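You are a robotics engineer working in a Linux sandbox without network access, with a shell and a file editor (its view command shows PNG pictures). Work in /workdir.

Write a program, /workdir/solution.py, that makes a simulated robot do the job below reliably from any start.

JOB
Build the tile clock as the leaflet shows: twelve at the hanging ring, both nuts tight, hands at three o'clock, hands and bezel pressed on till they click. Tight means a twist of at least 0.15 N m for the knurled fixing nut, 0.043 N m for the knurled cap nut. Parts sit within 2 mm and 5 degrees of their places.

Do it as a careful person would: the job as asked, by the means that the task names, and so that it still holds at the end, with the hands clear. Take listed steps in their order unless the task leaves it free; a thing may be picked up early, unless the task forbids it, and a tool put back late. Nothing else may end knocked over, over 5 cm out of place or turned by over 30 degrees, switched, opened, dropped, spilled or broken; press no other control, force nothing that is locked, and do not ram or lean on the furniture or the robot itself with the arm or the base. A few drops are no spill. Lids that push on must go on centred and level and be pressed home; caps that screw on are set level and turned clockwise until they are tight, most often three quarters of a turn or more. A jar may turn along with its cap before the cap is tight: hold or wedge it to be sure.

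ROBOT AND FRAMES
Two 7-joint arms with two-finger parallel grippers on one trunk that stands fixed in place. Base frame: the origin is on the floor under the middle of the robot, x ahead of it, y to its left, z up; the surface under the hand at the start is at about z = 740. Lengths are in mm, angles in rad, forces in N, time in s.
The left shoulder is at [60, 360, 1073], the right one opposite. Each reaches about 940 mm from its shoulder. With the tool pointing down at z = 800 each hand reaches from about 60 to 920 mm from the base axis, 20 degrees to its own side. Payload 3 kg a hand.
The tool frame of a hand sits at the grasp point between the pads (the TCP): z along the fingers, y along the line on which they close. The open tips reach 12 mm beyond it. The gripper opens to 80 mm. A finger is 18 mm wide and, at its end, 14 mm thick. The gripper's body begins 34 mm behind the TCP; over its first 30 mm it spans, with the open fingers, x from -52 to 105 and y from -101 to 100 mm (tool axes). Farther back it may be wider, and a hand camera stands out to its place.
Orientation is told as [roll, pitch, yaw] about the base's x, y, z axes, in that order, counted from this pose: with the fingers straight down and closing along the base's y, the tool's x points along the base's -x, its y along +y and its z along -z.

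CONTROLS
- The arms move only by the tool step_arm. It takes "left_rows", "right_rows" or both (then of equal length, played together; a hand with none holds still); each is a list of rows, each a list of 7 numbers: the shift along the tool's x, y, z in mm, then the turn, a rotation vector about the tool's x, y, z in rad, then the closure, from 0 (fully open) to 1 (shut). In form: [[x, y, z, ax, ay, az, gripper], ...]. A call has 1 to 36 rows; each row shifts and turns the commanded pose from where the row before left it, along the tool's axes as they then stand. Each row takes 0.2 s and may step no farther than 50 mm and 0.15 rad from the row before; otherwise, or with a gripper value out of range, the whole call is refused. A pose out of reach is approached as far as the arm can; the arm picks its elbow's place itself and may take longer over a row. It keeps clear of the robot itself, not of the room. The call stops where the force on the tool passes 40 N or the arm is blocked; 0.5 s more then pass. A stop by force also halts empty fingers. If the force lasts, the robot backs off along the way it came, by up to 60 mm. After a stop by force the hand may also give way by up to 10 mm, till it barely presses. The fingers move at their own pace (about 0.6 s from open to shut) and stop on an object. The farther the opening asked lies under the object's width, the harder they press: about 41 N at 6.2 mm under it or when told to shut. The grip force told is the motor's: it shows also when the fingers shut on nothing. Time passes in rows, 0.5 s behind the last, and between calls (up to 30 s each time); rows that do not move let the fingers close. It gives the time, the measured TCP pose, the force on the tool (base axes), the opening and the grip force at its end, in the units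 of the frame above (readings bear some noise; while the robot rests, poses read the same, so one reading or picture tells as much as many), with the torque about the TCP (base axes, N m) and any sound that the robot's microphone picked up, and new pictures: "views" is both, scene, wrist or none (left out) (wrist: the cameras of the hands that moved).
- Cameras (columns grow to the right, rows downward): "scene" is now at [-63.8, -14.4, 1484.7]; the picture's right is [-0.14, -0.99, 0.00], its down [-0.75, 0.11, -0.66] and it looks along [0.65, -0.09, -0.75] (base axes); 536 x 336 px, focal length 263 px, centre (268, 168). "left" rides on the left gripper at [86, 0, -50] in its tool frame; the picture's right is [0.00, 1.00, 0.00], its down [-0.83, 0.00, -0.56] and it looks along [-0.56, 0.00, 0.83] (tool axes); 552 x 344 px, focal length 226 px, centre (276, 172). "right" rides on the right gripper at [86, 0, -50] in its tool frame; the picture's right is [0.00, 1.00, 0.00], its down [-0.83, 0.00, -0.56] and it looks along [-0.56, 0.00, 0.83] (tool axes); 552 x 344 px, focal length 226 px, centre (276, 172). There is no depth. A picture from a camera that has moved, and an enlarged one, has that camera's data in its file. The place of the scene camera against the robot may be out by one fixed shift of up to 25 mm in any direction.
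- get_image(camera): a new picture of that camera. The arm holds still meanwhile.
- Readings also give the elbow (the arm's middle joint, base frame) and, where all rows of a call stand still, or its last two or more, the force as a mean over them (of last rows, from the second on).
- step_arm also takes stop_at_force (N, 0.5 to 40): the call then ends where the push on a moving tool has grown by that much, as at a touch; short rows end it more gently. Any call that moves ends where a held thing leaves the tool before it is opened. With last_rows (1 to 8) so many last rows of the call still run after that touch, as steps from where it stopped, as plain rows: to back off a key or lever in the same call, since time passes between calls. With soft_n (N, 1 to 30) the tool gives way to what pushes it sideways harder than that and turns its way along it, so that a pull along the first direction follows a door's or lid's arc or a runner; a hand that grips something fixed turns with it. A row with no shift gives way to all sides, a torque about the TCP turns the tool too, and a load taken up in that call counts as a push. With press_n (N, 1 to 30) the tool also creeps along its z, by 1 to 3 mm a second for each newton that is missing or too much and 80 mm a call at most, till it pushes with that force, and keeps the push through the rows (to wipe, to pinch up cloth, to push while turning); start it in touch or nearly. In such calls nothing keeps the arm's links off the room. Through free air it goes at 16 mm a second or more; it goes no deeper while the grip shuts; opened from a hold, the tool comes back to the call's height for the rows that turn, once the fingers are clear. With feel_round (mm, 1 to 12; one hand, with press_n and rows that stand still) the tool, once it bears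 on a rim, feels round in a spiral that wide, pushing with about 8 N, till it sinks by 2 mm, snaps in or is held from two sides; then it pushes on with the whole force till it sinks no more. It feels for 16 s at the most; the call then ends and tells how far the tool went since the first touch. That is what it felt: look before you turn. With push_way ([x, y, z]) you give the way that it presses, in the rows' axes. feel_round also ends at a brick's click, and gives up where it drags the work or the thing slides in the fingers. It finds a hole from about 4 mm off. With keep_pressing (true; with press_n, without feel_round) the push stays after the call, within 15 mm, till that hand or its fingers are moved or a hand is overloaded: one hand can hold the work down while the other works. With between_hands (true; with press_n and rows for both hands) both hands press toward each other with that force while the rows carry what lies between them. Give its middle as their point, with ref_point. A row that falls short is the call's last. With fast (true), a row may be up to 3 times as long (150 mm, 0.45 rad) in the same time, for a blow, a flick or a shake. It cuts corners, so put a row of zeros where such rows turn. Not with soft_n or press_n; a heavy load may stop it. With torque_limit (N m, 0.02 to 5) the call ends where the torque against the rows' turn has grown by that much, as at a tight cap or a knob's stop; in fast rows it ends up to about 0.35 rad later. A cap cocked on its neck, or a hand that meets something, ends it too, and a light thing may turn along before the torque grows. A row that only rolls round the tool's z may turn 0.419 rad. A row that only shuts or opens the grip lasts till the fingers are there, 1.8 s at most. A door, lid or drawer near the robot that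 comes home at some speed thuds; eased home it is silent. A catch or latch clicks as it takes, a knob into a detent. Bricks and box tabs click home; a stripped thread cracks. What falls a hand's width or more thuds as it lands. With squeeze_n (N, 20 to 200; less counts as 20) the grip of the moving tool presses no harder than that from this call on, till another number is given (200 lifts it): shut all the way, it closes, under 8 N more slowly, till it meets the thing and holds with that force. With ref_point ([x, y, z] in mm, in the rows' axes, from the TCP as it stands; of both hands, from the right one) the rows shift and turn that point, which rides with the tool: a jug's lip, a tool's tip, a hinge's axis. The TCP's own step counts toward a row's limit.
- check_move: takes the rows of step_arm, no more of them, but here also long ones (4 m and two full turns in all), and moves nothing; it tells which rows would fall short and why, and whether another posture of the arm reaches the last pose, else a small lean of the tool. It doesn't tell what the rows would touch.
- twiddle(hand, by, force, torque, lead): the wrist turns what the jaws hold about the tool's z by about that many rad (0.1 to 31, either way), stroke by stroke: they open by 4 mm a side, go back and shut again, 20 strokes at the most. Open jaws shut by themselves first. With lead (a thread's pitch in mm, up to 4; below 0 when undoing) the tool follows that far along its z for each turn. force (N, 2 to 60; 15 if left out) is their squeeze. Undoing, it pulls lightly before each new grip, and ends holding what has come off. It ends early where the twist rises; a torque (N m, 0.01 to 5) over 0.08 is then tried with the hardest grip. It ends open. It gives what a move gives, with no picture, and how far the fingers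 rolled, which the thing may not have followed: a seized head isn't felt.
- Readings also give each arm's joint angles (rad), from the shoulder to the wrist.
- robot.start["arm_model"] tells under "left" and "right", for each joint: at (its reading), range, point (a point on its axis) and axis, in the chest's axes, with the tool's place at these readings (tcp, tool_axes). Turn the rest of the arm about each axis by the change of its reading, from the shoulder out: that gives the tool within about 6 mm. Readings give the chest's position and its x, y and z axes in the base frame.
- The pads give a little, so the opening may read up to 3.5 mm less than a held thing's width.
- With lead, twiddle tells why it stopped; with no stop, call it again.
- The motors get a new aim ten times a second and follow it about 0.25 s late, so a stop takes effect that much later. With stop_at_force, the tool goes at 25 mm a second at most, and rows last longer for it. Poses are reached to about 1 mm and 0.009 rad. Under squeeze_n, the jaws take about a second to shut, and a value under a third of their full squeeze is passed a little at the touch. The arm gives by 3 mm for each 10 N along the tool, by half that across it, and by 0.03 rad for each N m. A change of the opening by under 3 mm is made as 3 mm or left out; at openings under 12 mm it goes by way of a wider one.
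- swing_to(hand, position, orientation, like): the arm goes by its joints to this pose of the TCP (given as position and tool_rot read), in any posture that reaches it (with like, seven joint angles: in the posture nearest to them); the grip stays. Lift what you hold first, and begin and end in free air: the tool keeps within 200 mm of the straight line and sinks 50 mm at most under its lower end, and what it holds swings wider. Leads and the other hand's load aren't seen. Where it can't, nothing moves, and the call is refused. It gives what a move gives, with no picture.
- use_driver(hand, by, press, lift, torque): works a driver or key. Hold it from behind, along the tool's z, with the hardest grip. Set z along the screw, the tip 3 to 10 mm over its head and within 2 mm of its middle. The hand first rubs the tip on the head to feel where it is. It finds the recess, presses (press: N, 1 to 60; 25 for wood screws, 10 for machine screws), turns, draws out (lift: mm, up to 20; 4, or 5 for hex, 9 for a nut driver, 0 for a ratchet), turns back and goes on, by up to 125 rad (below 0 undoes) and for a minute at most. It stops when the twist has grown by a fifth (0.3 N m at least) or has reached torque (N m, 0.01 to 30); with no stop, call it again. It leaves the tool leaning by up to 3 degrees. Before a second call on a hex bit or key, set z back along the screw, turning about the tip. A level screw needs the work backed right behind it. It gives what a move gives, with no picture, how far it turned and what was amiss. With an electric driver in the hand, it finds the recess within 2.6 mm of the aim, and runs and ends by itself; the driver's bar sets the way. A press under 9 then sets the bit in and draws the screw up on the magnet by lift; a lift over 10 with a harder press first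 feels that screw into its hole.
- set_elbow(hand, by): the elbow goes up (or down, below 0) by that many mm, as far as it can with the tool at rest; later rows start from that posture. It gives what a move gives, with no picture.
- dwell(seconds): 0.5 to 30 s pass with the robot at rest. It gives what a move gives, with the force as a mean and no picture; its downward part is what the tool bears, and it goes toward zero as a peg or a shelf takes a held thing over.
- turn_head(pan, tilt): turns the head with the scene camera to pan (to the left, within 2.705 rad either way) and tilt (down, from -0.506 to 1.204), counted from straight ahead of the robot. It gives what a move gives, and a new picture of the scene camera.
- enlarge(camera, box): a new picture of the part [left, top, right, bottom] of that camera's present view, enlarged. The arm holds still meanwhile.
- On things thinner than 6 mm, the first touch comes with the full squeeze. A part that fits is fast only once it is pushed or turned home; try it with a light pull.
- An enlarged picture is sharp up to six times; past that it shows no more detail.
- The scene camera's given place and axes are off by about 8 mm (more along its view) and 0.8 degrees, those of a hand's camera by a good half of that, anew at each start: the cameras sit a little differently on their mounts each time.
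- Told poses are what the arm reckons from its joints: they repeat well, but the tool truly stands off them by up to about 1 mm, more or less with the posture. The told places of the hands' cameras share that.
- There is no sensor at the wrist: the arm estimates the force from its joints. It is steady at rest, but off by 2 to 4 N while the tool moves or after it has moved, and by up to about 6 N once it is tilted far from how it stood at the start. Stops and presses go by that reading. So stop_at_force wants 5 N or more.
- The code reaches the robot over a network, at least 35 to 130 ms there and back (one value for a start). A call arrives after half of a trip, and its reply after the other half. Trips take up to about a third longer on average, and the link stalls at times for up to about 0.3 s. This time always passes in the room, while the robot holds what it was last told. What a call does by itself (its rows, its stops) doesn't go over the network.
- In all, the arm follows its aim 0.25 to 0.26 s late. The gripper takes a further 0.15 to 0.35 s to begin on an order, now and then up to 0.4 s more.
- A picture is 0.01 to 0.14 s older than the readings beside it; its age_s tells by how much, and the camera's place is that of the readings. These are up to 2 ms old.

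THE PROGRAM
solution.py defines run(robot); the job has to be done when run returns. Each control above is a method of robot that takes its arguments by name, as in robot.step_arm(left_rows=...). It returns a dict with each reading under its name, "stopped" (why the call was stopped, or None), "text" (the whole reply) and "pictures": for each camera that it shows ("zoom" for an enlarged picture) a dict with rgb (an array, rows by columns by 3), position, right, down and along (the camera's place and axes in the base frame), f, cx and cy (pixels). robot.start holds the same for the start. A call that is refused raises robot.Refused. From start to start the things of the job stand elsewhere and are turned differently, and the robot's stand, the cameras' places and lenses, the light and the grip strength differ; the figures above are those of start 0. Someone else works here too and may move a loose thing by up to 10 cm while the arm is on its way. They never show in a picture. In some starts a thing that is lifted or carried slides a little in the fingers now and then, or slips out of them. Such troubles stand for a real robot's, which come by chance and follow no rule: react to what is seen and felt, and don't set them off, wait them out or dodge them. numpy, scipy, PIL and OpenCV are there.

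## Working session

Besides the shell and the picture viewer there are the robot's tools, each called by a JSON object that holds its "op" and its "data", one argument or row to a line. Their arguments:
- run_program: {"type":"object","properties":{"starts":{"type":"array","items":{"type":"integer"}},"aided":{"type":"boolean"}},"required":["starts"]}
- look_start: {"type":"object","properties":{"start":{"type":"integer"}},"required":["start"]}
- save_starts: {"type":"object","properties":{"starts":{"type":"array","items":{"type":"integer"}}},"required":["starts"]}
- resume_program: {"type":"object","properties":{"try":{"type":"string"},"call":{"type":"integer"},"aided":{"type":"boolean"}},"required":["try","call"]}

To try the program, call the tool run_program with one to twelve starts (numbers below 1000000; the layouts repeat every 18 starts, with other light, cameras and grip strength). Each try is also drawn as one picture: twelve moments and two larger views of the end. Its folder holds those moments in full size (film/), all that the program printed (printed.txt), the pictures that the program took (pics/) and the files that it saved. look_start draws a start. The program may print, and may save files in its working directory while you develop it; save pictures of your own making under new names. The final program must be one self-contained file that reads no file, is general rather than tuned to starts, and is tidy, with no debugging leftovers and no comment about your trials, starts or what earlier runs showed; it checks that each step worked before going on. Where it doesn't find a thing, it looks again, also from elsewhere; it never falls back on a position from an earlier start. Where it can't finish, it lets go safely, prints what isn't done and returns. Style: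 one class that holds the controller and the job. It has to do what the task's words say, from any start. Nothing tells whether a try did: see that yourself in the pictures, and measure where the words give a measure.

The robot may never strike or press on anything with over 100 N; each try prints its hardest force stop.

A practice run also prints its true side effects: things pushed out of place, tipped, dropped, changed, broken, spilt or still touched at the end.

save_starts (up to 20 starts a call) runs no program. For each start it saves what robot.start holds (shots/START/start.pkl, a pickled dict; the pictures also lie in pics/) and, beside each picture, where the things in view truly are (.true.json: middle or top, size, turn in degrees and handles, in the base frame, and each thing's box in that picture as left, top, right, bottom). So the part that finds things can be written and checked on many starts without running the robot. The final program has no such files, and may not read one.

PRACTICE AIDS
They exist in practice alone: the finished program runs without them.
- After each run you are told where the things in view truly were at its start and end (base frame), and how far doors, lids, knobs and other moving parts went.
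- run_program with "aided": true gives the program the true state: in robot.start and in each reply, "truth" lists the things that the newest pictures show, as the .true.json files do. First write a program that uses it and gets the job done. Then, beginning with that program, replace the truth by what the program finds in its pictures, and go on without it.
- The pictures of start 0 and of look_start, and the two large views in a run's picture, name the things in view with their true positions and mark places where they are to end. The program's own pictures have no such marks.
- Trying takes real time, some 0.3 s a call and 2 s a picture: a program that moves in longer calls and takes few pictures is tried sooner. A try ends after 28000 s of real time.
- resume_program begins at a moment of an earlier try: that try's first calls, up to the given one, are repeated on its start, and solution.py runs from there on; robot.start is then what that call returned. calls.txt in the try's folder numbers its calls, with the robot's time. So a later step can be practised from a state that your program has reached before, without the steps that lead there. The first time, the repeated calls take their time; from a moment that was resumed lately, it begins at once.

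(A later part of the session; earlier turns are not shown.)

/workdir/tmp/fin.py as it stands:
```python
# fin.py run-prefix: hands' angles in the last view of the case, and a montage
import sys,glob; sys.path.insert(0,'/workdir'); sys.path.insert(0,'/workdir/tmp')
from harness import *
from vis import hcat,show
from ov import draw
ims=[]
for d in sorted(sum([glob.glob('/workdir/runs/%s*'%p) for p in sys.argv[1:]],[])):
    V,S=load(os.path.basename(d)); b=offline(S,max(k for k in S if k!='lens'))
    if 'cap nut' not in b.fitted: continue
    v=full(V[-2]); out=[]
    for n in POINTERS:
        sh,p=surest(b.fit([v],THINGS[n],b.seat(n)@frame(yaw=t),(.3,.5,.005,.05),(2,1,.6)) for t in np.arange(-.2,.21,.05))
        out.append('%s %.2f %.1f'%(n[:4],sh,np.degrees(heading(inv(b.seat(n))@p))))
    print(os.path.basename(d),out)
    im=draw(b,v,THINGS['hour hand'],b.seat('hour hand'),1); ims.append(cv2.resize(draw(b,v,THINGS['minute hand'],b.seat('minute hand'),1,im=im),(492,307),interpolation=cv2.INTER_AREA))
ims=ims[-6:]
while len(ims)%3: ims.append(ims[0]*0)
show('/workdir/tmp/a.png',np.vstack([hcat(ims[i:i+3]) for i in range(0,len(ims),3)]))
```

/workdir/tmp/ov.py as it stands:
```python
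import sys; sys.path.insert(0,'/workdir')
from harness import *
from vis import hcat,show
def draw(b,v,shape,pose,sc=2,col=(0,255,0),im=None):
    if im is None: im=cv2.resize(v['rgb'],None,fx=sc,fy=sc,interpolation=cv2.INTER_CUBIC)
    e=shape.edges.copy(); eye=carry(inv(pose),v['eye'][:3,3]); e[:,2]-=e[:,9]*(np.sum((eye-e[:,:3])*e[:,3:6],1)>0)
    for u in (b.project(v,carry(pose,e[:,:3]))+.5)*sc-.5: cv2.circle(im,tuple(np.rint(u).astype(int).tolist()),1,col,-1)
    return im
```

View /workdir/tmp/a.png

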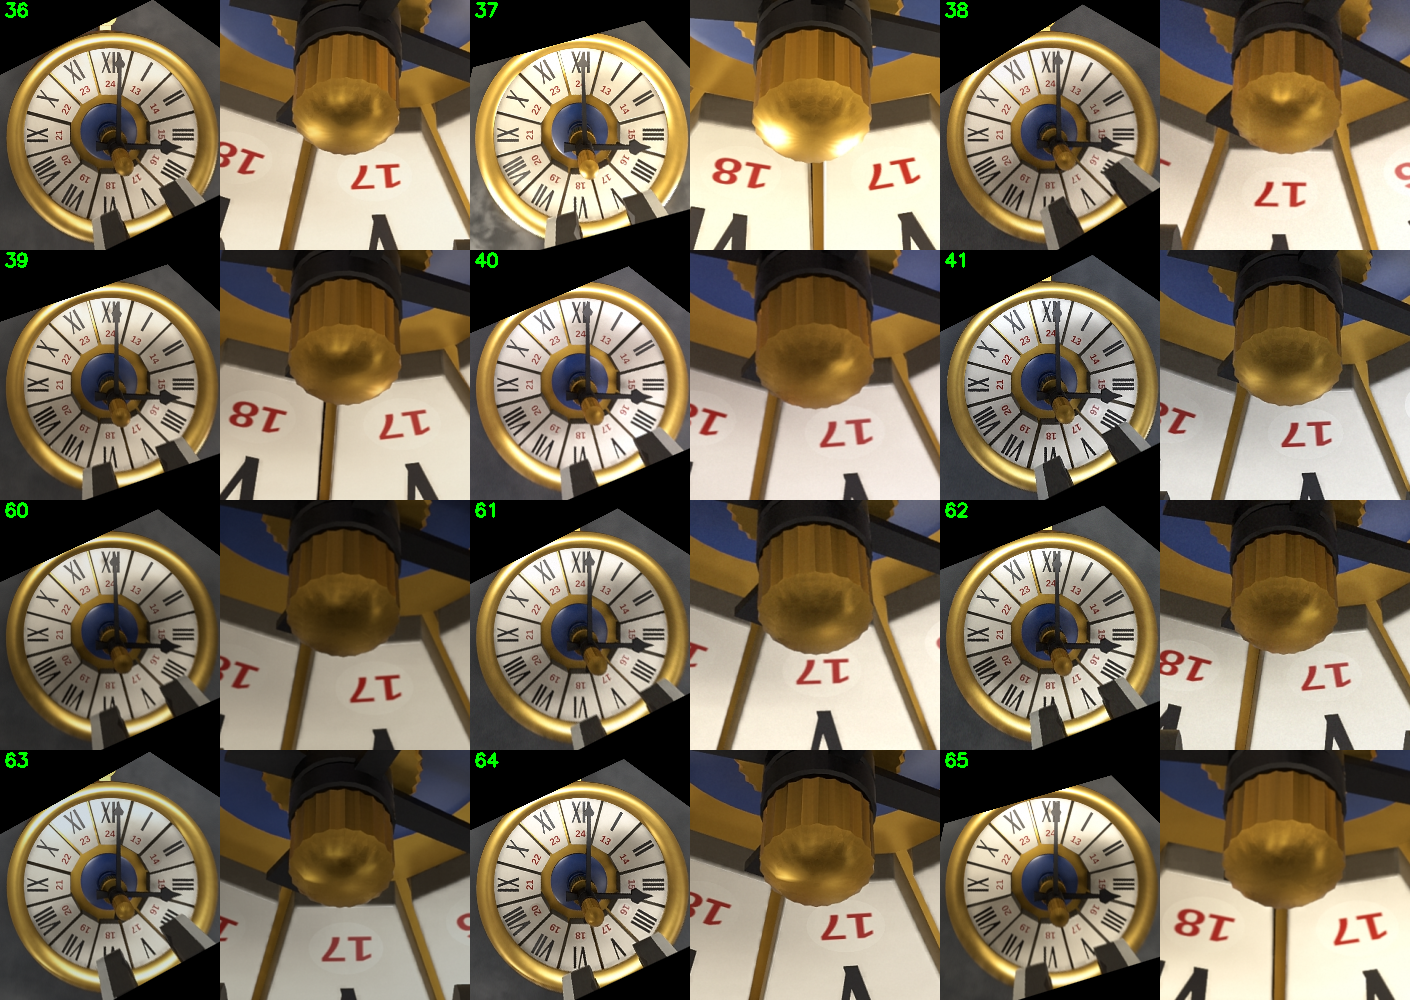

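```bash
cd /workdir; grep -n "thread" clock.py | head -8 | cut -c1-200; echo; grep -h -B3 "passed 40\|40 N\|40.0 N" runs/061_start*/log.txt | cut -c1-200
```

```text
229:                               thread=SimpleNamespace(pitch=1.5, squeeze=20, torque=0.15, last_squeeze=40)),
235:                            thread=SimpleNamespace(pitch=0.7, squeeze=15, torque=0.06, last_squeeze=24)),
1143:        """Runs a nut down the whole of its thread, then turns it on with a firm grip until the fingers slip on it."""
1144:        part, thread, seat = THINGS[name], THINGS[name].thread, self.seat(name)
1145:        lead, start = thread.pitch / (2 * np.pi), min(self.places[name][2, 3] - seat[2, 3], part.catch)
1160:            reply = self.act("twiddle", hand=self.hand, by=7.4, lead=thread.pitch, force=thread.squeeze, torque=thread.torque)
1167:            self.jaws(0, thread.last_squeeze)
1172:            raise RuntimeError(f"the {name} has not run down its thread")

    identify v140 washer
    identify v140 washer
    identify v140 washer
    identify v140 None
    identify v140 None
--
     lower (544.0 -63.5 774.5|-85.2|0.2 0.0) -> 3.87
     lower (543.8 -62.8 774.5|-85.2|0.2 0.0) -> 2.17
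   #173 t221 r186 L release
    #174 step_arm {} (544.6 -62.9 776.8|-85.2|0.1 0.0) F [-0.3, 0.3, 1.9] w 56.80 | row 1 (left hand): the force on the tool passed its limit at 40 N (the readings are from after the  | heard None 
--
       fit [v105] VIII 0.99 (842.3 200.2 740.2|132.9|-0.1 -0.1) d (-0.3 0.4 0.3|-0.1|-0.1 -0.1)
      identify v105 VIII
     lower (844.9 200.3 760.2|-24.6|0.0 -17.2) -> -0.55
     #403 step_arm {'press_n': 12} (847.9 199.8 753.2|-24.9|0.2 -17.4) F [0.9, -1.4, 0.1] w 0.00 | row 3 (left hand): the force on the tool passed its limit at 40 N (the readings are from after the  |
     !! slide stopped in row 3 (left hand): the force on the tool passed its limit at 40 N (the readings are from after the stop); the commanded pose is now the measured one (847.9 199.8 753.2|-24.9|0
VIII: stopped in row 3 (left hand): the force on the tool passed its limit at 40 N (the readings are from after the stop); the commanded pose is now the measured one
```

```bash
cd /workdir && for d in runs/0[4-6]*; do [ -f $d/log.txt ] && g=$(grep -A12 "pick fixing nut" $d/log.txt | grep -m1 "  held" | awk '{print $NF}') && [ -n "$g" ] && echo "${d##*start}:$g"; done | sort -u -t: -k1,1n | sort -t: -k2 -n | tr '\n' ' '; echo
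```

```text
13:24.10 9:24.80 27:26.80 53:27.70 18:28.00 44:28.70 20:29.10 8:29.40 35:29.70 19:29.80 12:30.00 33:30.10 48:30.60 50:30.90 30:31.20 52:31.20 46:31.70 45:32.60 11:33.20 49:33.50 23:34.40 34:34.90 4:34.90 22:36.60 14:37.00 5:42.80 42:43.00 7:43.10 3:43.60 10:43.70 47:44.00 43:44.90 
```

```bash
cd /workdir
cat tmp/rs.sh; bash tmp/rs.sh; cat solution.py; cat tmp/st.sh
```

```text
# rs.sh [run call]: write the dev solution.py (resume or from scratch)
cd /workdir
if [ -n "$1" ]; then r=",resume=('$1',$2)"; fi
printf "import sys; sys.path.insert(0,'/workdir')\nfrom harness import *\ndef run(robot): main(robot$r)\n" > solution.py
python3 -c "import harness"
import sys; sys.path.insert(0,'/workdir')
from harness import *
def run(robot): main(robot)
# stress summary: per injected/troubled step the list of troubles
for d in $(ls -d /workdir/runs/${1}* | sort -V); do echo "== $(basename $d)"
awk '{if(match($0,/#[0-9]+/)) c=substr($0,RSTART,RLENGTH)} /BUG/{print "   BUG " c " " substr($0,1,250)} /^GAVE UP/{printf " => GAVE UP"; next} /^[A-Za-z ]+: /&&!/^Not done/{split($0,a,": "); m=substr($0,length(a[1])+3); gsub(/the /,"",m); gsub(a[1] " ","",m); if(m~/injected/){p=a[1]; first=c; fresh=1; next}; if(m~/left tool/)m="SLIP"; if(a[1]!=q){printf "\n  %s%s:",a[1],(a[1]==p?"*":""); q=a[1]}; printf " %s %s;",c,substr(m,1,42)}' $d/log.txt; echo; done
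```

{"op": "run_program", "data": {
  "starts": [66,67,68,69,70,71,54,55,56,57,58,59]
}}

```text
start 66: the program ran to its end; ended at 1599 s after 923 calls; force stops 1, the hardest at 40 N; side effects: none; picture: runs/064_start66/film.png
truly, at the start (base frame, mm): round walnut clock case middle [707.0, -3.0, 770.0], turned -88.0 degrees; hour one tile middle [600.0, -164.0, 745.0], turned -77.0 degrees; hour two tile middle [519.0, -229.0, 745.0], turned -71.0 degrees; hour three tile middle [705.0, 199.0, 745.0], turned -88.0 degrees; hour four tile middle [701.0, -180.0, 745.0], turned -136.0 degrees; hour five tile middle [878.0, -314.0, 745.0], turned 4.0 degrees; hour six tile middle [777.0, 153.0, 745.0], turned -89.0 degrees; hour seven tile middle [820.0, -185.0, 745.0], turned -103.0 degrees; hour eight tile middle [872.0, 253.0, 745.0], turned 55.0 degrees; hour nine tile middle [703.0, -266.0, 745.0], turned -66.0 degrees; hour ten tile middle [613.0, 165.0, 745.0], turned -34.0 degrees; hour eleven tile middle [523.0, 151.0, 745.0], turned -53.0 degrees; hour twelve tile middle [654.0, 272.0, 745.0], turned -95.0 degrees; blue centre disc middle [696.0, 442.0, 760.0], turned -98.0 degrees; thick steel washer middle [680.0, 381.0, 758.0], turned -98.0 degrees; knurled fixing nut middle [728.0, 375.0, 757.0], turned -98.0 degrees
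truly, at the end (base frame, mm): round walnut clock case middle [705.0, -5.0, 770.0], turned -87.0 degrees; hour one tile middle [746.0, -35.0, 765.0], turned -117.0 degrees; hour two tile middle [724.0, -60.0, 765.0], turned -147.0 degrees; hour three tile middle [692.0, -70.0, 765.0], turned -177.0 degrees; hour four tile middle [659.0, -63.0, 765.0], turned 153.0 degrees; hour five tile middle [634.0, -41.0, 765.0], turned 123.0 degrees; hour six tile middle [624.0, -9.0, 765.0], turned 93.0 degrees; hour seven tile middle [631.0, 24.0, 765.0], turned 63.0 degrees; hour eight tile middle [653.0, 48.0, 765.0], turned 33.0 degrees; hour nine tile middle [685.0, 59.0, 765.0], turned 3.0 degrees; hour ten tile middle [718.0, 52.0, 765.0], turned -27.0 degrees; hour eleven tile middle [743.0, 29.0, 765.0], turned -57.0 degrees; hour twelve tile middle [753.0, -3.0, 765.0], turned -87.0 degrees; blue centre disc middle [689.0, -6.0, 768.0], turned -110.0 degrees; knurled fixing nut middle [689.0, -6.0, 778.0], turned 152.0 degrees; short spade hand middle [690.0, -26.0, 786.0], turned -87.0 degrees
fitted 19 calls 923 real 1704

start 67: the program ran to its end; ended at 1884 s after 1296 calls; force stops 0; side effects: none; picture: runs/064_start67/film.png
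truly, at the start (base frame, mm): round walnut clock case middle [590.0, -71.0, 770.0], turned -83.0 degrees; hour one tile middle [509.0, -277.0, 745.0], turned 100.0 degrees; hour two tile middle [533.0, -342.0, 745.0], turned -91.0 degrees; hour three tile middle [648.0, 139.0, 745.0], turned -72.0 degrees; hour four tile middle [638.0, -240.0, 745.0], turned -115.0 degrees; hour five tile middle [725.0, -337.0, 745.0], turned -71.0 degrees; hour six tile middle [762.0, 121.0, 745.0], turned -73.0 degrees; hour seven tile middle [731.0, -248.0, 745.0], turned -79.0 degrees; hour eight tile middle [840.0, 185.0, 745.0], turned 7.0 degrees; hour nine tile middle [633.0, -333.0, 745.0], turned -75.0 degrees; hour ten tile middle [397.0, 148.0, 745.0], turned -148.0 degrees; hour eleven tile middle [497.0, 113.0, 745.0], turned -65.0 degrees; hour twelve tile middle [588.0, 233.0, 745.0], turned 163.0 degrees; blue centre disc middle [625.0, 394.0, 760.0], turned -98.0 degrees; thick steel washer middle [608.0, 334.0, 758.0], turned -98.0 degrees; knurled fixing nut middle [656.0, 327.0, 757.0], turned -98.0 degrees
truly, at the end (base frame, mm): round walnut clock case middle [636.0, -43.0, 770.0], turned -88.0 degrees; hour one tile middle [677.0, -74.0, 765.0], turned -118.0 degrees; hour two tile middle [654.0, -98.0, 765.0], turned -148.0 degrees; hour three tile middle [623.0, -108.0, 765.0], turned -178.0 degrees; hour four tile middle [590.0, -101.0, 765.0], turned 152.0 degrees; hour five tile middle [565.0, -78.0, 765.0], turned 122.0 degrees; hour six tile middle [556.0, -46.0, 765.0], turned 92.0 degrees; hour seven tile middle [563.0, -13.0, 765.0], turned 62.0 degrees; hour eight tile middle [586.0, 11.0, 765.0], turned 32.0 degrees; hour nine tile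 middle [618.0, 21.0, 765.0], turned 2.0 degrees; hour ten tile middle [651.0, 13.0, 765.0], turned -28.0 degrees; hour eleven tile middle [675.0, -9.0, 765.0], turned -58.0 degrees; hour twelve tile middle [685.0, -42.0, 765.0], turned -88.0 degrees; blue centre disc middle [620.0, -43.0, 768.0], turned -116.0 degrees; knurled fixing nut middle [620.0, -44.0, 778.0], turned 150.0 degrees; short spade hand middle [621.0, -64.0, 786.0], turned -88.0 degrees
fitted 19 calls 1296 real 1901

start 68: the program ran to its end; ended at 1262 s after 699 calls; force stops 0; side effects: none; picture: runs/064_start68/film.png
truly, at the start (base frame, mm): round walnut clock case middle [624.0, -58.0, 770.0], turned -86.0 degrees; hour one tile middle [568.0, -225.0, 745.0], turned -111.0 degrees; hour two tile middle [481.0, -274.0, 745.0], turned -109.0 degrees; hour three tile middle [632.0, 122.0, 745.0], turned 91.0 degrees; hour four tile middle [650.0, -228.0, 745.0], turned -102.0 degrees; hour five tile middle [728.0, -309.0, 745.0], turned -64.0 degrees; hour six tile middle [771.0, 109.0, 745.0], turned -80.0 degrees; hour seven tile middle [752.0, -231.0, 745.0], turned 116.0 degrees; hour eight tile middle [727.0, 192.0, 745.0], turned 131.0 degrees; hour nine tile middle [643.0, -342.0, 745.0], turned -90.0 degrees; hour ten tile middle [424.0, 239.0, 745.0], turned -177.0 degrees; hour eleven tile middle [465.0, 112.0, 745.0], turned -178.0 degrees; hour twelve tile middle [604.0, 189.0, 745.0], turned -82.0 degrees; blue centre disc middle [636.0, 368.0, 760.0], turned -103.0 degrees; thick steel washer middle [614.0, 310.0, 758.0], turned -103.0 degrees; knurled fixing nut middle [661.0, 299.0, 757.0], turned -103.0 degrees
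truly, at the end (base frame, mm): round walnut clock case middle [623.0, -59.0, 770.0], turned -86.0 degrees; hour one tile middle [665.0, -88.0, 765.0], turned -116.0 degrees; hour two tile middle [643.0, -113.0, 765.0], turned -146.0 degrees; hour three tile middle [612.0, -125.0, 765.0], turned -176.0 degrees; hour four tile middle [579.0, -118.0, 765.0], turned 154.0 degrees; hour five tile middle [554.0, -96.0, 765.0], turned 124.0 degrees; hour six tile middle [543.0, -65.0, 765.0], turned 94.0 degrees; hour seven tile middle [549.0, -32.0, 765.0], turned 64.0 degrees; hour eight tile middle [571.0, -7.0, 765.0], turned 34.0 degrees; hour nine tile middle [602.0, 4.0, 765.0], turned 4.0 degrees; hour ten tile middle [635.0, -2.0, 765.0], turned -26.0 degrees; hour eleven tile middle [661.0, -24.0, 765.0], turned -56.0 degrees; hour twelve tile middle [672.0, -55.0, 765.0], turned -86.0 degrees; blue centre disc middle [608.0, -60.0, 768.0], turned -115.0 degrees; thick steel washer middle [607.0, -60.0, 773.0], turned -178.0 degrees; knurled fixing nut middle [607.0, -60.0, 778.0], turned 137.0 degrees
fitted 19 calls 699 real 1346

start 69: the program ran to its end; ended at 1378 s after 812 calls; force stops 0; side effects: none; picture: runs/064_start69/film.png
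truly, at the start (base frame, mm): round walnut clock case middle [664.0, -76.0, 770.0], turned -86.0 degrees; hour one tile middle [419.0, -197.0, 745.0], turned 70.0 degrees; hour two tile middle [455.0, -353.0, 745.0], turned -165.0 degrees; hour three tile middle [649.0, 100.0, 745.0], turned -97.0 degrees; hour four tile middle [569.0, -254.0, 745.0], turned -159.0 degrees; hour five tile middle [698.0, -310.0, 745.0], turned 50.0 degrees; hour six tile middle [752.0, 131.0, 745.0], turned -79.0 degrees; hour seven tile middle [707.0, -236.0, 745.0], turned -97.0 degrees; hour eight tile middle [753.0, 241.0, 745.0], turned -45.0 degrees; hour nine tile middle [589.0, -361.0, 745.0], turned -20.0 degrees; hour ten tile middle [452.0, 219.0, 745.0], turned -97.0 degrees; hour eleven tile middle [452.0, 77.0, 745.0], turned 110.0 degrees; hour twelve tile middle [668.0, 199.0, 745.0], turned 176.0 degrees; blue centre disc middle [495.0, 366.0, 760.0], turned -77.0 degrees; thick steel washer middle [501.0, 304.0, 758.0], turned -77.0 degrees; knurled fixing nut middle [547.0, 315.0, 757.0], turned -77.0 degrees
truly, at the end (base frame, mm): round walnut clock case middle [662.0, -74.0, 770.0], turned -86.0 degrees; hour one tile middle [704.0, -104.0, 765.0], turned -116.0 degrees; hour two tile middle [682.0, -129.0, 765.0], turned -146.0 degrees; hour three tile middle [651.0, -140.0, 765.0], turned -176.0 degrees; hour four tile middle [618.0, -133.0, 765.0], turned 154.0 degrees; hour five tile middle [592.0, -111.0, 765.0], turned 124.0 degrees; hour six tile middle [581.0, -80.0, 765.0], turned 94.0 degrees; hour seven tile middle [588.0, -47.0, 765.0], turned 64.0 degrees; hour eight tile middle [610.0, -22.0, 765.0], turned 34.0 degrees; hour nine tile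 middle [641.0, -11.0, 765.0], turned 4.0 degrees; hour ten tile middle [674.0, -17.0, 765.0], turned -26.0 degrees; hour eleven tile middle [700.0, -39.0, 765.0], turned -56.0 degrees; hour twelve tile middle [710.0, -71.0, 765.0], turned -86.0 degrees; blue centre disc middle [646.0, -75.0, 768.0], turned -111.0 degrees; thick steel washer middle [646.0, -76.0, 773.0], turned -178.0 degrees; knurled fixing nut middle [646.0, -75.0, 778.0], turned 167.0 degrees
fitted 19 calls 812 real 1441

start 70: the program ran to its end; ended at 1416 s after 784 calls; force stops 0; side effects: none; picture: runs/064_start70/film.png
truly, at the start (base frame, mm): round walnut clock case middle [649.0, -64.0, 770.0], turned -84.0 degrees; hour one tile middle [519.0, -230.0, 745.0], turned -134.0 degrees; hour two tile middle [439.0, -400.0, 745.0], turned -14.0 degrees; hour three tile middle [603.0, 104.0, 745.0], turned -77.0 degrees; hour four tile middle [635.0, -235.0, 745.0], turned -119.0 degrees; hour five tile middle [840.0, -306.0, 745.0], turned 179.0 degrees; hour six tile middle [707.0, 98.0, 745.0], turned -82.0 degrees; hour seven tile middle [751.0, -234.0, 745.0], turned -76.0 degrees; hour eight tile middle [684.0, 224.0, 745.0], turned 106.0 degrees; hour nine tile middle [730.0, -338.0, 745.0], turned 100.0 degrees; hour ten tile middle [467.0, 174.0, 745.0], turned -126.0 degrees; hour eleven tile middle [424.0, 35.0, 745.0], turned 127.0 degrees; hour twelve tile middle [592.0, 218.0, 745.0], turned -26.0 degrees; blue centre disc middle [503.0, 365.0, 760.0], turned -71.0 degrees; thick steel washer middle [515.0, 304.0, 758.0], turned -71.0 degrees; knurled fixing nut middle [561.0, 319.0, 757.0], turned -71.0 degrees
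truly, at the end (base frame, mm): round walnut clock case middle [649.0, -63.0, 770.0], turned -84.0 degrees; hour one tile middle [692.0, -92.0, 765.0], turned -114.0 degrees; hour two tile middle [671.0, -118.0, 765.0], turned -144.0 degrees; hour three tile middle [640.0, -129.0, 765.0], turned -174.0 degrees; hour four tile middle [607.0, -124.0, 765.0], turned 155.0 degrees; hour five tile middle [581.0, -103.0, 765.0], turned 126.0 degrees; hour six tile middle [568.0, -71.0, 765.0], turned 96.0 degrees; hour seven tile middle [574.0, -38.0, 765.0], turned 66.0 degrees; hour eight tile middle [595.0, -12.0, 765.0], turned 36.0 degrees; hour nine tile middle [626.0, 0.0, 765.0], turned 6.0 degrees; hour ten tile middle [659.0, -6.0, 765.0], turned -24.0 degrees; hour eleven tile middle [685.0, -27.0, 765.0], turned -54.0 degrees; hour twelve tile middle [697.0, -58.0, 765.0], turned -84.0 degrees; blue centre disc middle [633.0, -65.0, 768.0], turned -114.0 degrees; knurled fixing nut middle [633.0, -65.0, 778.0], turned 147.0 degrees; short spade hand middle [635.0, -85.0, 786.0], turned -84.0 degrees
fitted 19 calls 784 real 1533

start 71: the program ran to its end; ended at 1694 s after 919 calls; force stops 0; side effects: none; picture: runs/064_start71/film.png
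truly, at the start (base frame, mm): round walnut clock case middle [785.0, -92.0, 770.0], turned -88.0 degrees; hour one tile middle [627.0, -259.0, 745.0], turned -17.0 degrees; hour two tile middle [603.0, -359.0, 745.0], turned -103.0 degrees; hour three tile middle [755.0, 106.0, 745.0], turned -94.0 degrees; hour four tile middle [744.0, -257.0, 745.0], turned -122.0 degrees; hour five tile middle [897.0, -362.0, 745.0], turned 54.0 degrees; hour six tile middle [849.0, 119.0, 745.0], turned -80.0 degrees; hour seven tile middle [829.0, -280.0, 745.0], turned -83.0 degrees; hour eight tile middle [843.0, 200.0, 745.0], turned 43.0 degrees; hour nine tile middle [712.0, -362.0, 745.0], turned 74.0 degrees; hour ten tile middle [536.0, 209.0, 745.0], turned 16.0 degrees; hour eleven tile middle [581.0, 9.0, 745.0], turned -34.0 degrees; hour twelve tile middle [729.0, 179.0, 745.0], turned -79.0 degrees; blue centre disc middle [714.0, 362.0, 760.0], turned -85.0 degrees; thick steel washer middle [711.0, 300.0, 758.0], turned -85.0 degrees; knurled fixing nut middle [759.0, 304.0, 757.0], turned -85.0 degrees
truly, at the end (base frame, mm): round walnut clock case middle [708.0, -95.0, 770.0], turned -92.0 degrees; hour one tile middle [747.0, -129.0, 765.0], turned -122.0 degrees; hour two tile middle [722.0, -151.0, 765.0], turned -152.0 degrees; hour three tile middle [690.0, -159.0, 765.0], turned 178.0 degrees; hour four tile middle [658.0, -149.0, 765.0], turned 148.0 degrees; hour five tile middle [635.0, -125.0, 765.0], turned 118.0 degrees; hour six tile middle [628.0, -92.0, 765.0], turned 87.0 degrees; hour seven tile middle [638.0, -60.0, 765.0], turned 58.0 degrees; hour eight tile middle [662.0, -37.0, 765.0], turned 28.0 degrees; hour nine tile middle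 [695.0, -30.0, 765.0], turned -3.0 degrees; hour ten tile middle [727.0, -40.0, 765.0], turned -32.0 degrees; hour eleven tile middle [749.0, -64.0, 765.0], turned -63.0 degrees; hour twelve tile middle [757.0, -97.0, 765.0], turned -92.0 degrees; blue centre disc middle [692.0, -95.0, 768.0], turned -122.0 degrees; thick steel washer middle [692.0, -95.0, 773.0], turned 176.0 degrees; knurled fixing nut middle [692.0, -94.0, 778.0], turned 124.0 degrees
fitted 19 calls 919 real 1854

start 54: the program ran to its end; ended at 1431 s after 797 calls; force stops 0; side effects: none; picture: runs/064_start54/film.png
truly, at the start (base frame, mm): round walnut clock case middle [574.0, -77.0, 770.0], turned -97.0 degrees; hour one tile middle [549.0, -252.0, 745.0], turned -66.0 degrees; hour two tile middle [512.0, -338.0, 745.0], turned -39.0 degrees; hour three tile middle [767.0, -31.0, 745.0], turned -116.0 degrees; hour four tile middle [649.0, -255.0, 745.0], turned -110.0 degrees; hour five tile middle [716.0, -389.0, 745.0], turned -154.0 degrees; hour six tile middle [682.0, 110.0, 745.0], turned 139.0 degrees; hour seven tile middle [775.0, -158.0, 745.0], turned -83.0 degrees; hour eight tile middle [815.0, 240.0, 745.0], turned -103.0 degrees; hour nine tile middle [611.0, -352.0, 745.0], turned -71.0 degrees; hour ten tile middle [567.0, 131.0, 745.0], turned -56.0 degrees; hour eleven tile middle [456.0, 100.0, 745.0], turned 19.0 degrees; hour twelve tile middle [645.0, 237.0, 745.0], turned 84.0 degrees; blue centre disc middle [523.0, 375.0, 760.0], turned -86.0 degrees; thick steel washer middle [519.0, 312.0, 758.0], turned -86.0 degrees; knurled fixing nut middle [567.0, 316.0, 757.0], turned -86.0 degrees
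truly, at the end (base frame, mm): round walnut clock case middle [570.0, -71.0, 770.0], turned -96.0 degrees; hour one tile middle [607.0, -107.0, 765.0], turned -126.0 degrees; hour two tile middle [581.0, -128.0, 765.0], turned -156.0 degrees; hour three tile middle [548.0, -134.0, 765.0], turned 174.0 degrees; hour four tile middle [516.0, -122.0, 765.0], turned 144.0 degrees; hour five tile middle [496.0, -95.0, 765.0], turned 114.0 degrees; hour six tile middle [490.0, -62.0, 765.0], turned 84.0 degrees; hour seven tile middle [502.0, -31.0, 765.0], turned 54.0 degrees; hour eight tile middle [528.0, -10.0, 765.0], turned 24.0 degrees; hour nine tile middle [561.0, -5.0, 765.0], turned -6.0 degrees; hour ten tile middle [592.0, -17.0, 765.0], turned -36.0 degrees; hour eleven tile middle [613.0, -43.0, 765.0], turned -66.0 degrees; hour twelve tile middle [619.0, -76.0, 765.0], turned -96.0 degrees; blue centre disc middle [555.0, -69.0, 768.0], turned -126.0 degrees; thick steel washer middle [555.0, -70.0, 773.0], turned 172.0 degrees; knurled fixing nut middle [554.0, -69.0, 778.0], turned 130.0 degrees
fitted 19 calls 797 real 1539

start 55: the program ran to its end; ended at 1369 s after 709 calls; force stops 0; side effects: none; picture: runs/064_start55/film.png
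truly, at the start (base frame, mm): round walnut clock case middle [646.0, -73.0, 770.0], turned -83.0 degrees; hour one tile middle [466.0, -128.0, 745.0], turned -72.0 degrees; hour two tile middle [447.0, -288.0, 745.0], turned -82.0 degrees; hour three tile middle [634.0, 131.0, 745.0], turned -96.0 degrees; hour four tile middle [650.0, -244.0, 745.0], turned -111.0 degrees; hour five tile middle [774.0, -377.0, 745.0], turned 84.0 degrees; hour six tile middle [723.0, 102.0, 745.0], turned -56.0 degrees; hour seven tile middle [741.0, -245.0, 745.0], turned -84.0 degrees; hour eight tile middle [781.0, 213.0, 745.0], turned -91.0 degrees; hour nine tile middle [643.0, -359.0, 745.0], turned 162.0 degrees; hour ten tile middle [462.0, 197.0, 745.0], turned -158.0 degrees; hour eleven tile middle [448.0, 40.0, 745.0], turned -88.0 degrees; hour twelve tile middle [595.0, 216.0, 745.0], turned -12.0 degrees; blue centre disc middle [513.0, 378.0, 760.0], turned -79.0 degrees; thick steel washer middle [517.0, 315.0, 758.0], turned -79.0 degrees; knurled fixing nut middle [564.0, 325.0, 757.0], turned -79.0 degrees
truly, at the end (base frame, mm): round walnut clock case middle [641.0, -77.0, 770.0], turned -83.0 degrees; hour one tile middle [685.0, -105.0, 765.0], turned -113.0 degrees; hour two tile middle [664.0, -131.0, 765.0], turned -143.0 degrees; hour three tile middle [633.0, -143.0, 765.0], turned -174.0 degrees; hour four tile middle [600.0, -139.0, 765.0], turned 157.0 degrees; hour five tile middle [573.0, -119.0, 765.0], turned 126.0 degrees; hour six tile middle [561.0, -87.0, 765.0], turned 97.0 degrees; hour seven tile middle [566.0, -54.0, 765.0], turned 67.0 degrees; hour eight tile middle [586.0, -28.0, 765.0], turned 37.0 degrees; hour nine tile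 middle [617.0, -15.0, 765.0], turned 7.0 degrees; hour ten tile middle [651.0, -20.0, 765.0], turned -23.0 degrees; hour eleven tile middle [677.0, -41.0, 765.0], turned -53.0 degrees; hour twelve tile middle [690.0, -72.0, 765.0], turned -83.0 degrees; blue centre disc middle [624.0, -79.0, 768.0], turned -110.0 degrees; thick steel washer middle [625.0, -80.0, 773.0], turned -175.0 degrees; knurled fixing nut middle [625.0, -79.0, 778.0], turned 152.0 degrees
fitted 19 calls 709 real 1529

start 56: the program ran to its end; ended at 1289 s after 677 calls; force stops 0; side effects: none; picture: runs/064_start56/film.png
truly, at the start (base frame, mm): round walnut clock case middle [639.0, -22.0, 770.0], turned -96.0 degrees; hour one tile middle [593.0, -185.0, 745.0], turned -83.0 degrees; hour two tile middle [494.0, -235.0, 745.0], turned -113.0 degrees; hour three tile middle [697.0, 157.0, 745.0], turned 37.0 degrees; hour four tile middle [684.0, -179.0, 745.0], turned -91.0 degrees; hour five tile middle [867.0, -308.0, 745.0], turned 18.0 degrees; hour six tile middle [803.0, 156.0, 745.0], turned -86.0 degrees; hour seven tile middle [720.0, -243.0, 745.0], turned -89.0 degrees; hour eight tile middle [779.0, 247.0, 745.0], turned -43.0 degrees; hour nine tile middle [757.0, -310.0, 745.0], turned -103.0 degrees; hour ten tile middle [627.0, 243.0, 745.0], turned 141.0 degrees; hour eleven tile middle [519.0, 150.0, 745.0], turned -91.0 degrees; hour twelve tile middle [703.0, 252.0, 745.0], turned -9.0 degrees; blue centre disc middle [738.0, 446.0, 760.0], turned -111.0 degrees; thick steel washer middle [709.0, 390.0, 758.0], turned -111.0 degrees; knurled fixing nut middle [754.0, 373.0, 757.0], turned -111.0 degrees
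truly, at the end (base frame, mm): round walnut clock case middle [638.0, -21.0, 770.0], turned -96.0 degrees; hour one tile middle [674.0, -57.0, 765.0], turned -126.0 degrees; hour two tile middle [648.0, -78.0, 765.0], turned -156.0 degrees; hour three tile middle [615.0, -83.0, 765.0], turned 174.0 degrees; hour four tile middle [584.0, -71.0, 765.0], turned 144.0 degrees; hour five tile middle [563.0, -45.0, 765.0], turned 114.0 degrees; hour six tile middle [558.0, -11.0, 765.0], turned 84.0 degrees; hour seven tile middle [569.0, 20.0, 765.0], turned 54.0 degrees; hour eight tile middle [596.0, 41.0, 765.0], turned 24.0 degrees; hour nine tile middle [629.0, 45.0, 765.0], turned -6.0 degrees; hour ten tile middle [660.0, 33.0, 765.0], turned -37.0 degrees; hour eleven tile middle [681.0, 7.0, 765.0], turned -66.0 degrees; hour twelve tile middle [686.0, -26.0, 765.0], turned -96.0 degrees; blue centre disc middle [622.0, -19.0, 768.0], turned -95.0 degrees; thick steel washer middle [622.0, -18.0, 773.0], turned -158.0 degrees; knurled fixing nut middle [622.0, -19.0, 778.0], turned 170.0 degrees
fitted 19 calls 677 real 1399

start 57: the program ran to its end; ended at 1467 s after 802 calls; force stops 0; side effects: none; picture: runs/064_start57/film.png
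truly, at the start (base frame, mm): round walnut clock case middle [648.0, -83.0, 770.0], turned -87.0 degrees; hour one tile middle [443.0, -149.0, 745.0], turned -79.0 degrees; hour two tile middle [499.0, -248.0, 745.0], turned -126.0 degrees; hour three tile middle [698.0, 100.0, 745.0], turned -90.0 degrees; hour four tile middle [692.0, -241.0, 745.0], turned 10.0 degrees; hour five tile middle [817.0, -341.0, 745.0], turned 160.0 degrees; hour six tile middle [828.0, 98.0, 745.0], turned -65.0 degrees; hour seven tile middle [771.0, -257.0, 745.0], turned -112.0 degrees; hour eight tile middle [814.0, 206.0, 745.0], turned -91.0 degrees; hour nine tile middle [683.0, -320.0, 745.0], turned 96.0 degrees; hour ten tile middle [557.0, 200.0, 745.0], turned -125.0 degrees; hour eleven tile middle [581.0, 100.0, 745.0], turned -41.0 degrees; hour twelve tile middle [739.0, 172.0, 745.0], turned -91.0 degrees; blue centre disc middle [520.0, 385.0, 760.0], turned -87.0 degrees; thick steel washer middle [515.0, 323.0, 758.0], turned -87.0 degrees; knurled fixing nut middle [563.0, 325.0, 757.0], turned -87.0 degrees
truly, at the end (base frame, mm): round walnut clock case middle [646.0, -84.0, 770.0], turned -88.0 degrees; hour one tile middle [688.0, -115.0, 765.0], turned -118.0 degrees; hour two tile middle [665.0, -139.0, 765.0], turned -148.0 degrees; hour three tile middle [633.0, -149.0, 765.0], turned -178.0 degrees; hour four tile middle [600.0, -142.0, 765.0], turned 152.0 degrees; hour five tile middle [576.0, -119.0, 765.0], turned 122.0 degrees; hour six tile middle [566.0, -87.0, 765.0], turned 92.0 degrees; hour seven tile middle [573.0, -54.0, 765.0], turned 62.0 degrees; hour eight tile middle [596.0, -30.0, 765.0], turned 32.0 degrees; hour nine tile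 middle [628.0, -20.0, 765.0], turned 2.0 degrees; hour ten tile middle [661.0, -28.0, 765.0], turned -28.0 degrees; hour eleven tile middle [685.0, -50.0, 765.0], turned -58.0 degrees; hour twelve tile middle [695.0, -82.0, 765.0], turned -88.0 degrees; blue centre disc middle [630.0, -85.0, 768.0], turned -119.0 degrees; thick steel washer middle [631.0, -84.0, 773.0], turned -179.0 degrees; knurled fixing nut middle [630.0, -85.0, 778.0], turned 163.0 degrees
fitted 19 calls 802 real 1581

start 58: the program ran to its end; ended at 1396 s after 778 calls; force stops 0; side effects: none; picture: runs/064_start58/film.png
truly, at the start (base frame, mm): round walnut clock case middle [665.0, -48.0, 770.0], turned -89.0 degrees; hour one tile middle [475.0, -174.0, 745.0], turned 21.0 degrees; hour two tile middle [397.0, -302.0, 745.0], turned 85.0 degrees; hour three tile middle [622.0, 119.0, 745.0], turned 172.0 degrees; hour four tile middle [621.0, -230.0, 745.0], turned -86.0 degrees; hour five tile middle [734.0, -388.0, 745.0], turned -8.0 degrees; hour six tile middle [695.0, 102.0, 745.0], turned -96.0 degrees; hour seven tile middle [735.0, -215.0, 745.0], turned -110.0 degrees; hour eight tile middle [747.0, 184.0, 745.0], turned -123.0 degrees; hour nine tile middle [640.0, -314.0, 745.0], turned -36.0 degrees; hour ten tile middle [507.0, 159.0, 745.0], turned 39.0 degrees; hour eleven tile middle [418.0, 46.0, 745.0], turned 33.0 degrees; hour twelve tile middle [647.0, 199.0, 745.0], turned -86.0 degrees; blue centre disc middle [595.0, 330.0, 760.0], turned -92.0 degrees; thick steel washer middle [585.0, 268.0, 758.0], turned -92.0 degrees; knurled fixing nut middle [633.0, 266.0, 757.0], turned -92.0 degrees
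truly, at the end (base frame, mm): round walnut clock case middle [664.0, -49.0, 770.0], turned -88.0 degrees; hour one tile middle [705.0, -80.0, 765.0], turned -119.0 degrees; hour two tile middle [682.0, -104.0, 765.0], turned -148.0 degrees; hour three tile middle [650.0, -114.0, 765.0], turned -178.0 degrees; hour four tile middle [617.0, -106.0, 765.0], turned 152.0 degrees; hour five tile middle [593.0, -83.0, 765.0], turned 122.0 degrees; hour six tile middle [584.0, -51.0, 765.0], turned 92.0 degrees; hour seven tile middle [591.0, -18.0, 765.0], turned 61.0 degrees; hour eight tile middle [614.0, 6.0, 765.0], turned 32.0 degrees; hour nine tile middle [646.0, 15.0, 765.0], turned 2.0 degrees; hour ten tile middle [679.0, 8.0, 765.0], turned -29.0 degrees; hour eleven tile middle [703.0, -15.0, 765.0], turned -58.0 degrees; hour twelve tile middle [713.0, -48.0, 765.0], turned -88.0 degrees; blue centre disc middle [649.0, -49.0, 768.0], turned -118.0 degrees; thick steel washer middle [649.0, -50.0, 773.0], turned 179.0 degrees; knurled fixing nut middle [648.0, -49.0, 778.0], turned 159.0 degrees
fitted 19 calls 778 real 1462

start 59: the program ran to its end; ended at 1379 s after 766 calls; force stops 0; side effects: none; picture: runs/064_start59/film.png
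truly, at the start (base frame, mm): round walnut clock case middle [631.0, -77.0, 770.0], turned -96.0 degrees; hour one tile middle [534.0, -247.0, 745.0], turned -73.0 degrees; hour two tile middle [462.0, -325.0, 745.0], turned 45.0 degrees; hour three tile middle [692.0, 89.0, 745.0], turned -114.0 degrees; hour four tile middle [648.0, -253.0, 745.0], turned -115.0 degrees; hour five tile middle [731.0, -338.0, 745.0], turned -64.0 degrees; hour six tile middle [774.0, 109.0, 745.0], turned -174.0 degrees; hour seven tile middle [732.0, -247.0, 745.0], turned -84.0 degrees; hour eight tile middle [820.0, 197.0, 745.0], turned -18.0 degrees; hour nine tile middle [619.0, -336.0, 745.0], turned 11.0 degrees; hour ten tile middle [521.0, 235.0, 745.0], turned -5.0 degrees; hour eleven tile middle [572.0, 94.0, 745.0], turned -86.0 degrees; hour twelve tile middle [714.0, 186.0, 745.0], turned -102.0 degrees; blue centre disc middle [682.0, 354.0, 760.0], turned -84.0 degrees; thick steel washer middle [681.0, 291.0, 758.0], turned -84.0 degrees; knurled fixing nut middle [729.0, 297.0, 757.0], turned -84.0 degrees
truly, at the end (base frame, mm): round walnut clock case middle [626.0, -74.0, 770.0], turned -96.0 degrees; hour one tile middle [662.0, -111.0, 765.0], turned -126.0 degrees; hour two tile middle [636.0, -132.0, 765.0], turned -156.0 degrees; hour three tile middle [604.0, -137.0, 765.0], turned 174.0 degrees; hour four tile middle [572.0, -126.0, 765.0], turned 144.0 degrees; hour five tile middle [551.0, -99.0, 765.0], turned 114.0 degrees; hour six tile middle [546.0, -66.0, 765.0], turned 84.0 degrees; hour seven tile middle [558.0, -35.0, 765.0], turned 54.0 degrees; hour eight tile middle [583.0, -14.0, 765.0], turned 24.0 degrees; hour nine tile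 middle [616.0, -9.0, 765.0], turned -6.0 degrees; hour ten tile middle [648.0, -21.0, 765.0], turned -36.0 degrees; hour eleven tile middle [669.0, -46.0, 765.0], turned -66.0 degrees; hour twelve tile middle [674.0, -80.0, 765.0], turned -96.0 degrees; blue centre disc middle [610.0, -73.0, 768.0], turned -126.0 degrees; knurled fixing nut middle [610.0, -73.0, 778.0], turned 154.0 degrees; short spade hand middle [607.0, -93.0, 786.0], turned -97.0 degrees
fitted 19 calls 766 real 1536
```

```bash
cd /workdir && cp clock.py solution.py && bash tmp/st.sh 064 | grep -v '^$' | cut -c1-420; python3 tmp/fin.py 064 | cut -c1-90; grep -h -B4 "limit at 40" runs/064_start*/log.txt | cut -c1-170
```

```text
== 064_start54
  bezel: #553 does not sit right; #594 does not sit right;
== 064_start55
== 064_start56
== 064_start57
  XII: #91 SLIP;
  VI: #213 is out of fingers;
== 064_start58
  XII: #82 is not where it was; #118 fingers do not get hold of XII;
== 064_start59
  cap nut: #657 is not where it was;
== 064_start66
  III: #104 is not where it was; #157 is out of fingers;
  V: #368 SLIP;
  hour hand: #708 SLIP;
== 064_start67
  V: #267 SLIP;
  XI: #416 SLIP;
  washer: #556 does not sit right; #673 is nowhere to be seen; #774 is nowhere to be seen; #901 is nowhere to be seen;
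  cap nut: #1199 is not where it was;
== 064_start68
== 064_start69
  IIII: #285 is not where it was;
  bezel: #609 does not sit right;
== 064_start70
  minute hand: #664 does not sit right;
== 064_start71
  bezel: #679 does not sit right; #702 does not sit right;
064_start54 ['hour 0.70 -0.4', 'minu 0.70 -0.2']
064_start55 ['hour 0.62 -0.4', 'minu 0.69 0.3']
064_start56 ['hour 0.71 -0.8', 'minu 0.61 -0.4']
064_start57 ['hour 0.65 -0.1', 'minu 0.68 0.4']
064_start58 ['hour 0.59 0.1', 'minu 0.65 0.5']
064_start59 ['hour 0.68 -0.6', 'minu 0.57 -0.3']
064_start66 ['hour 0.62 -0.0', 'minu 0.61 0.7']
064_start67 ['hour 0.71 -0.4', 'minu 0.64 1.3']
064_start68 ['hour 0.63 0.3', 'minu 0.67 -2.2']
064_start69 ['hour 0.70 0.4', 'minu 0.63 -0.4']
064_start70 ['hour 0.64 -0.1', 'minu 0.61 1.5']
064_start71 ['hour 0.68 -0.6', 'minu 0.65 1.3']
      #272 step_arm {'stop_at_force': 7} (687.5 59.4 776.3|-176.1|0.3 -0.1) F [-1.5, -2.8, 3.2] w 48.80 | row 2 (right hand): the force on the tool changed by as much as 
     lower (687.1 59.4 773.7|-176.1|0.4 -0.1) -> 2.63
     lower (687.5 59.4 773.7|-176.1|0.3 -0.1) -> 2.43
   #273 t351 r395 R release
    #274 step_arm {} (686.7 59.8 776.1|-176.3|-0.0 -0.1) F [-0.8, -1.0, 2.3] w 56.80 | row 1 (right hand): the force on the tool passed its limit at 40 N (the readings ar
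```

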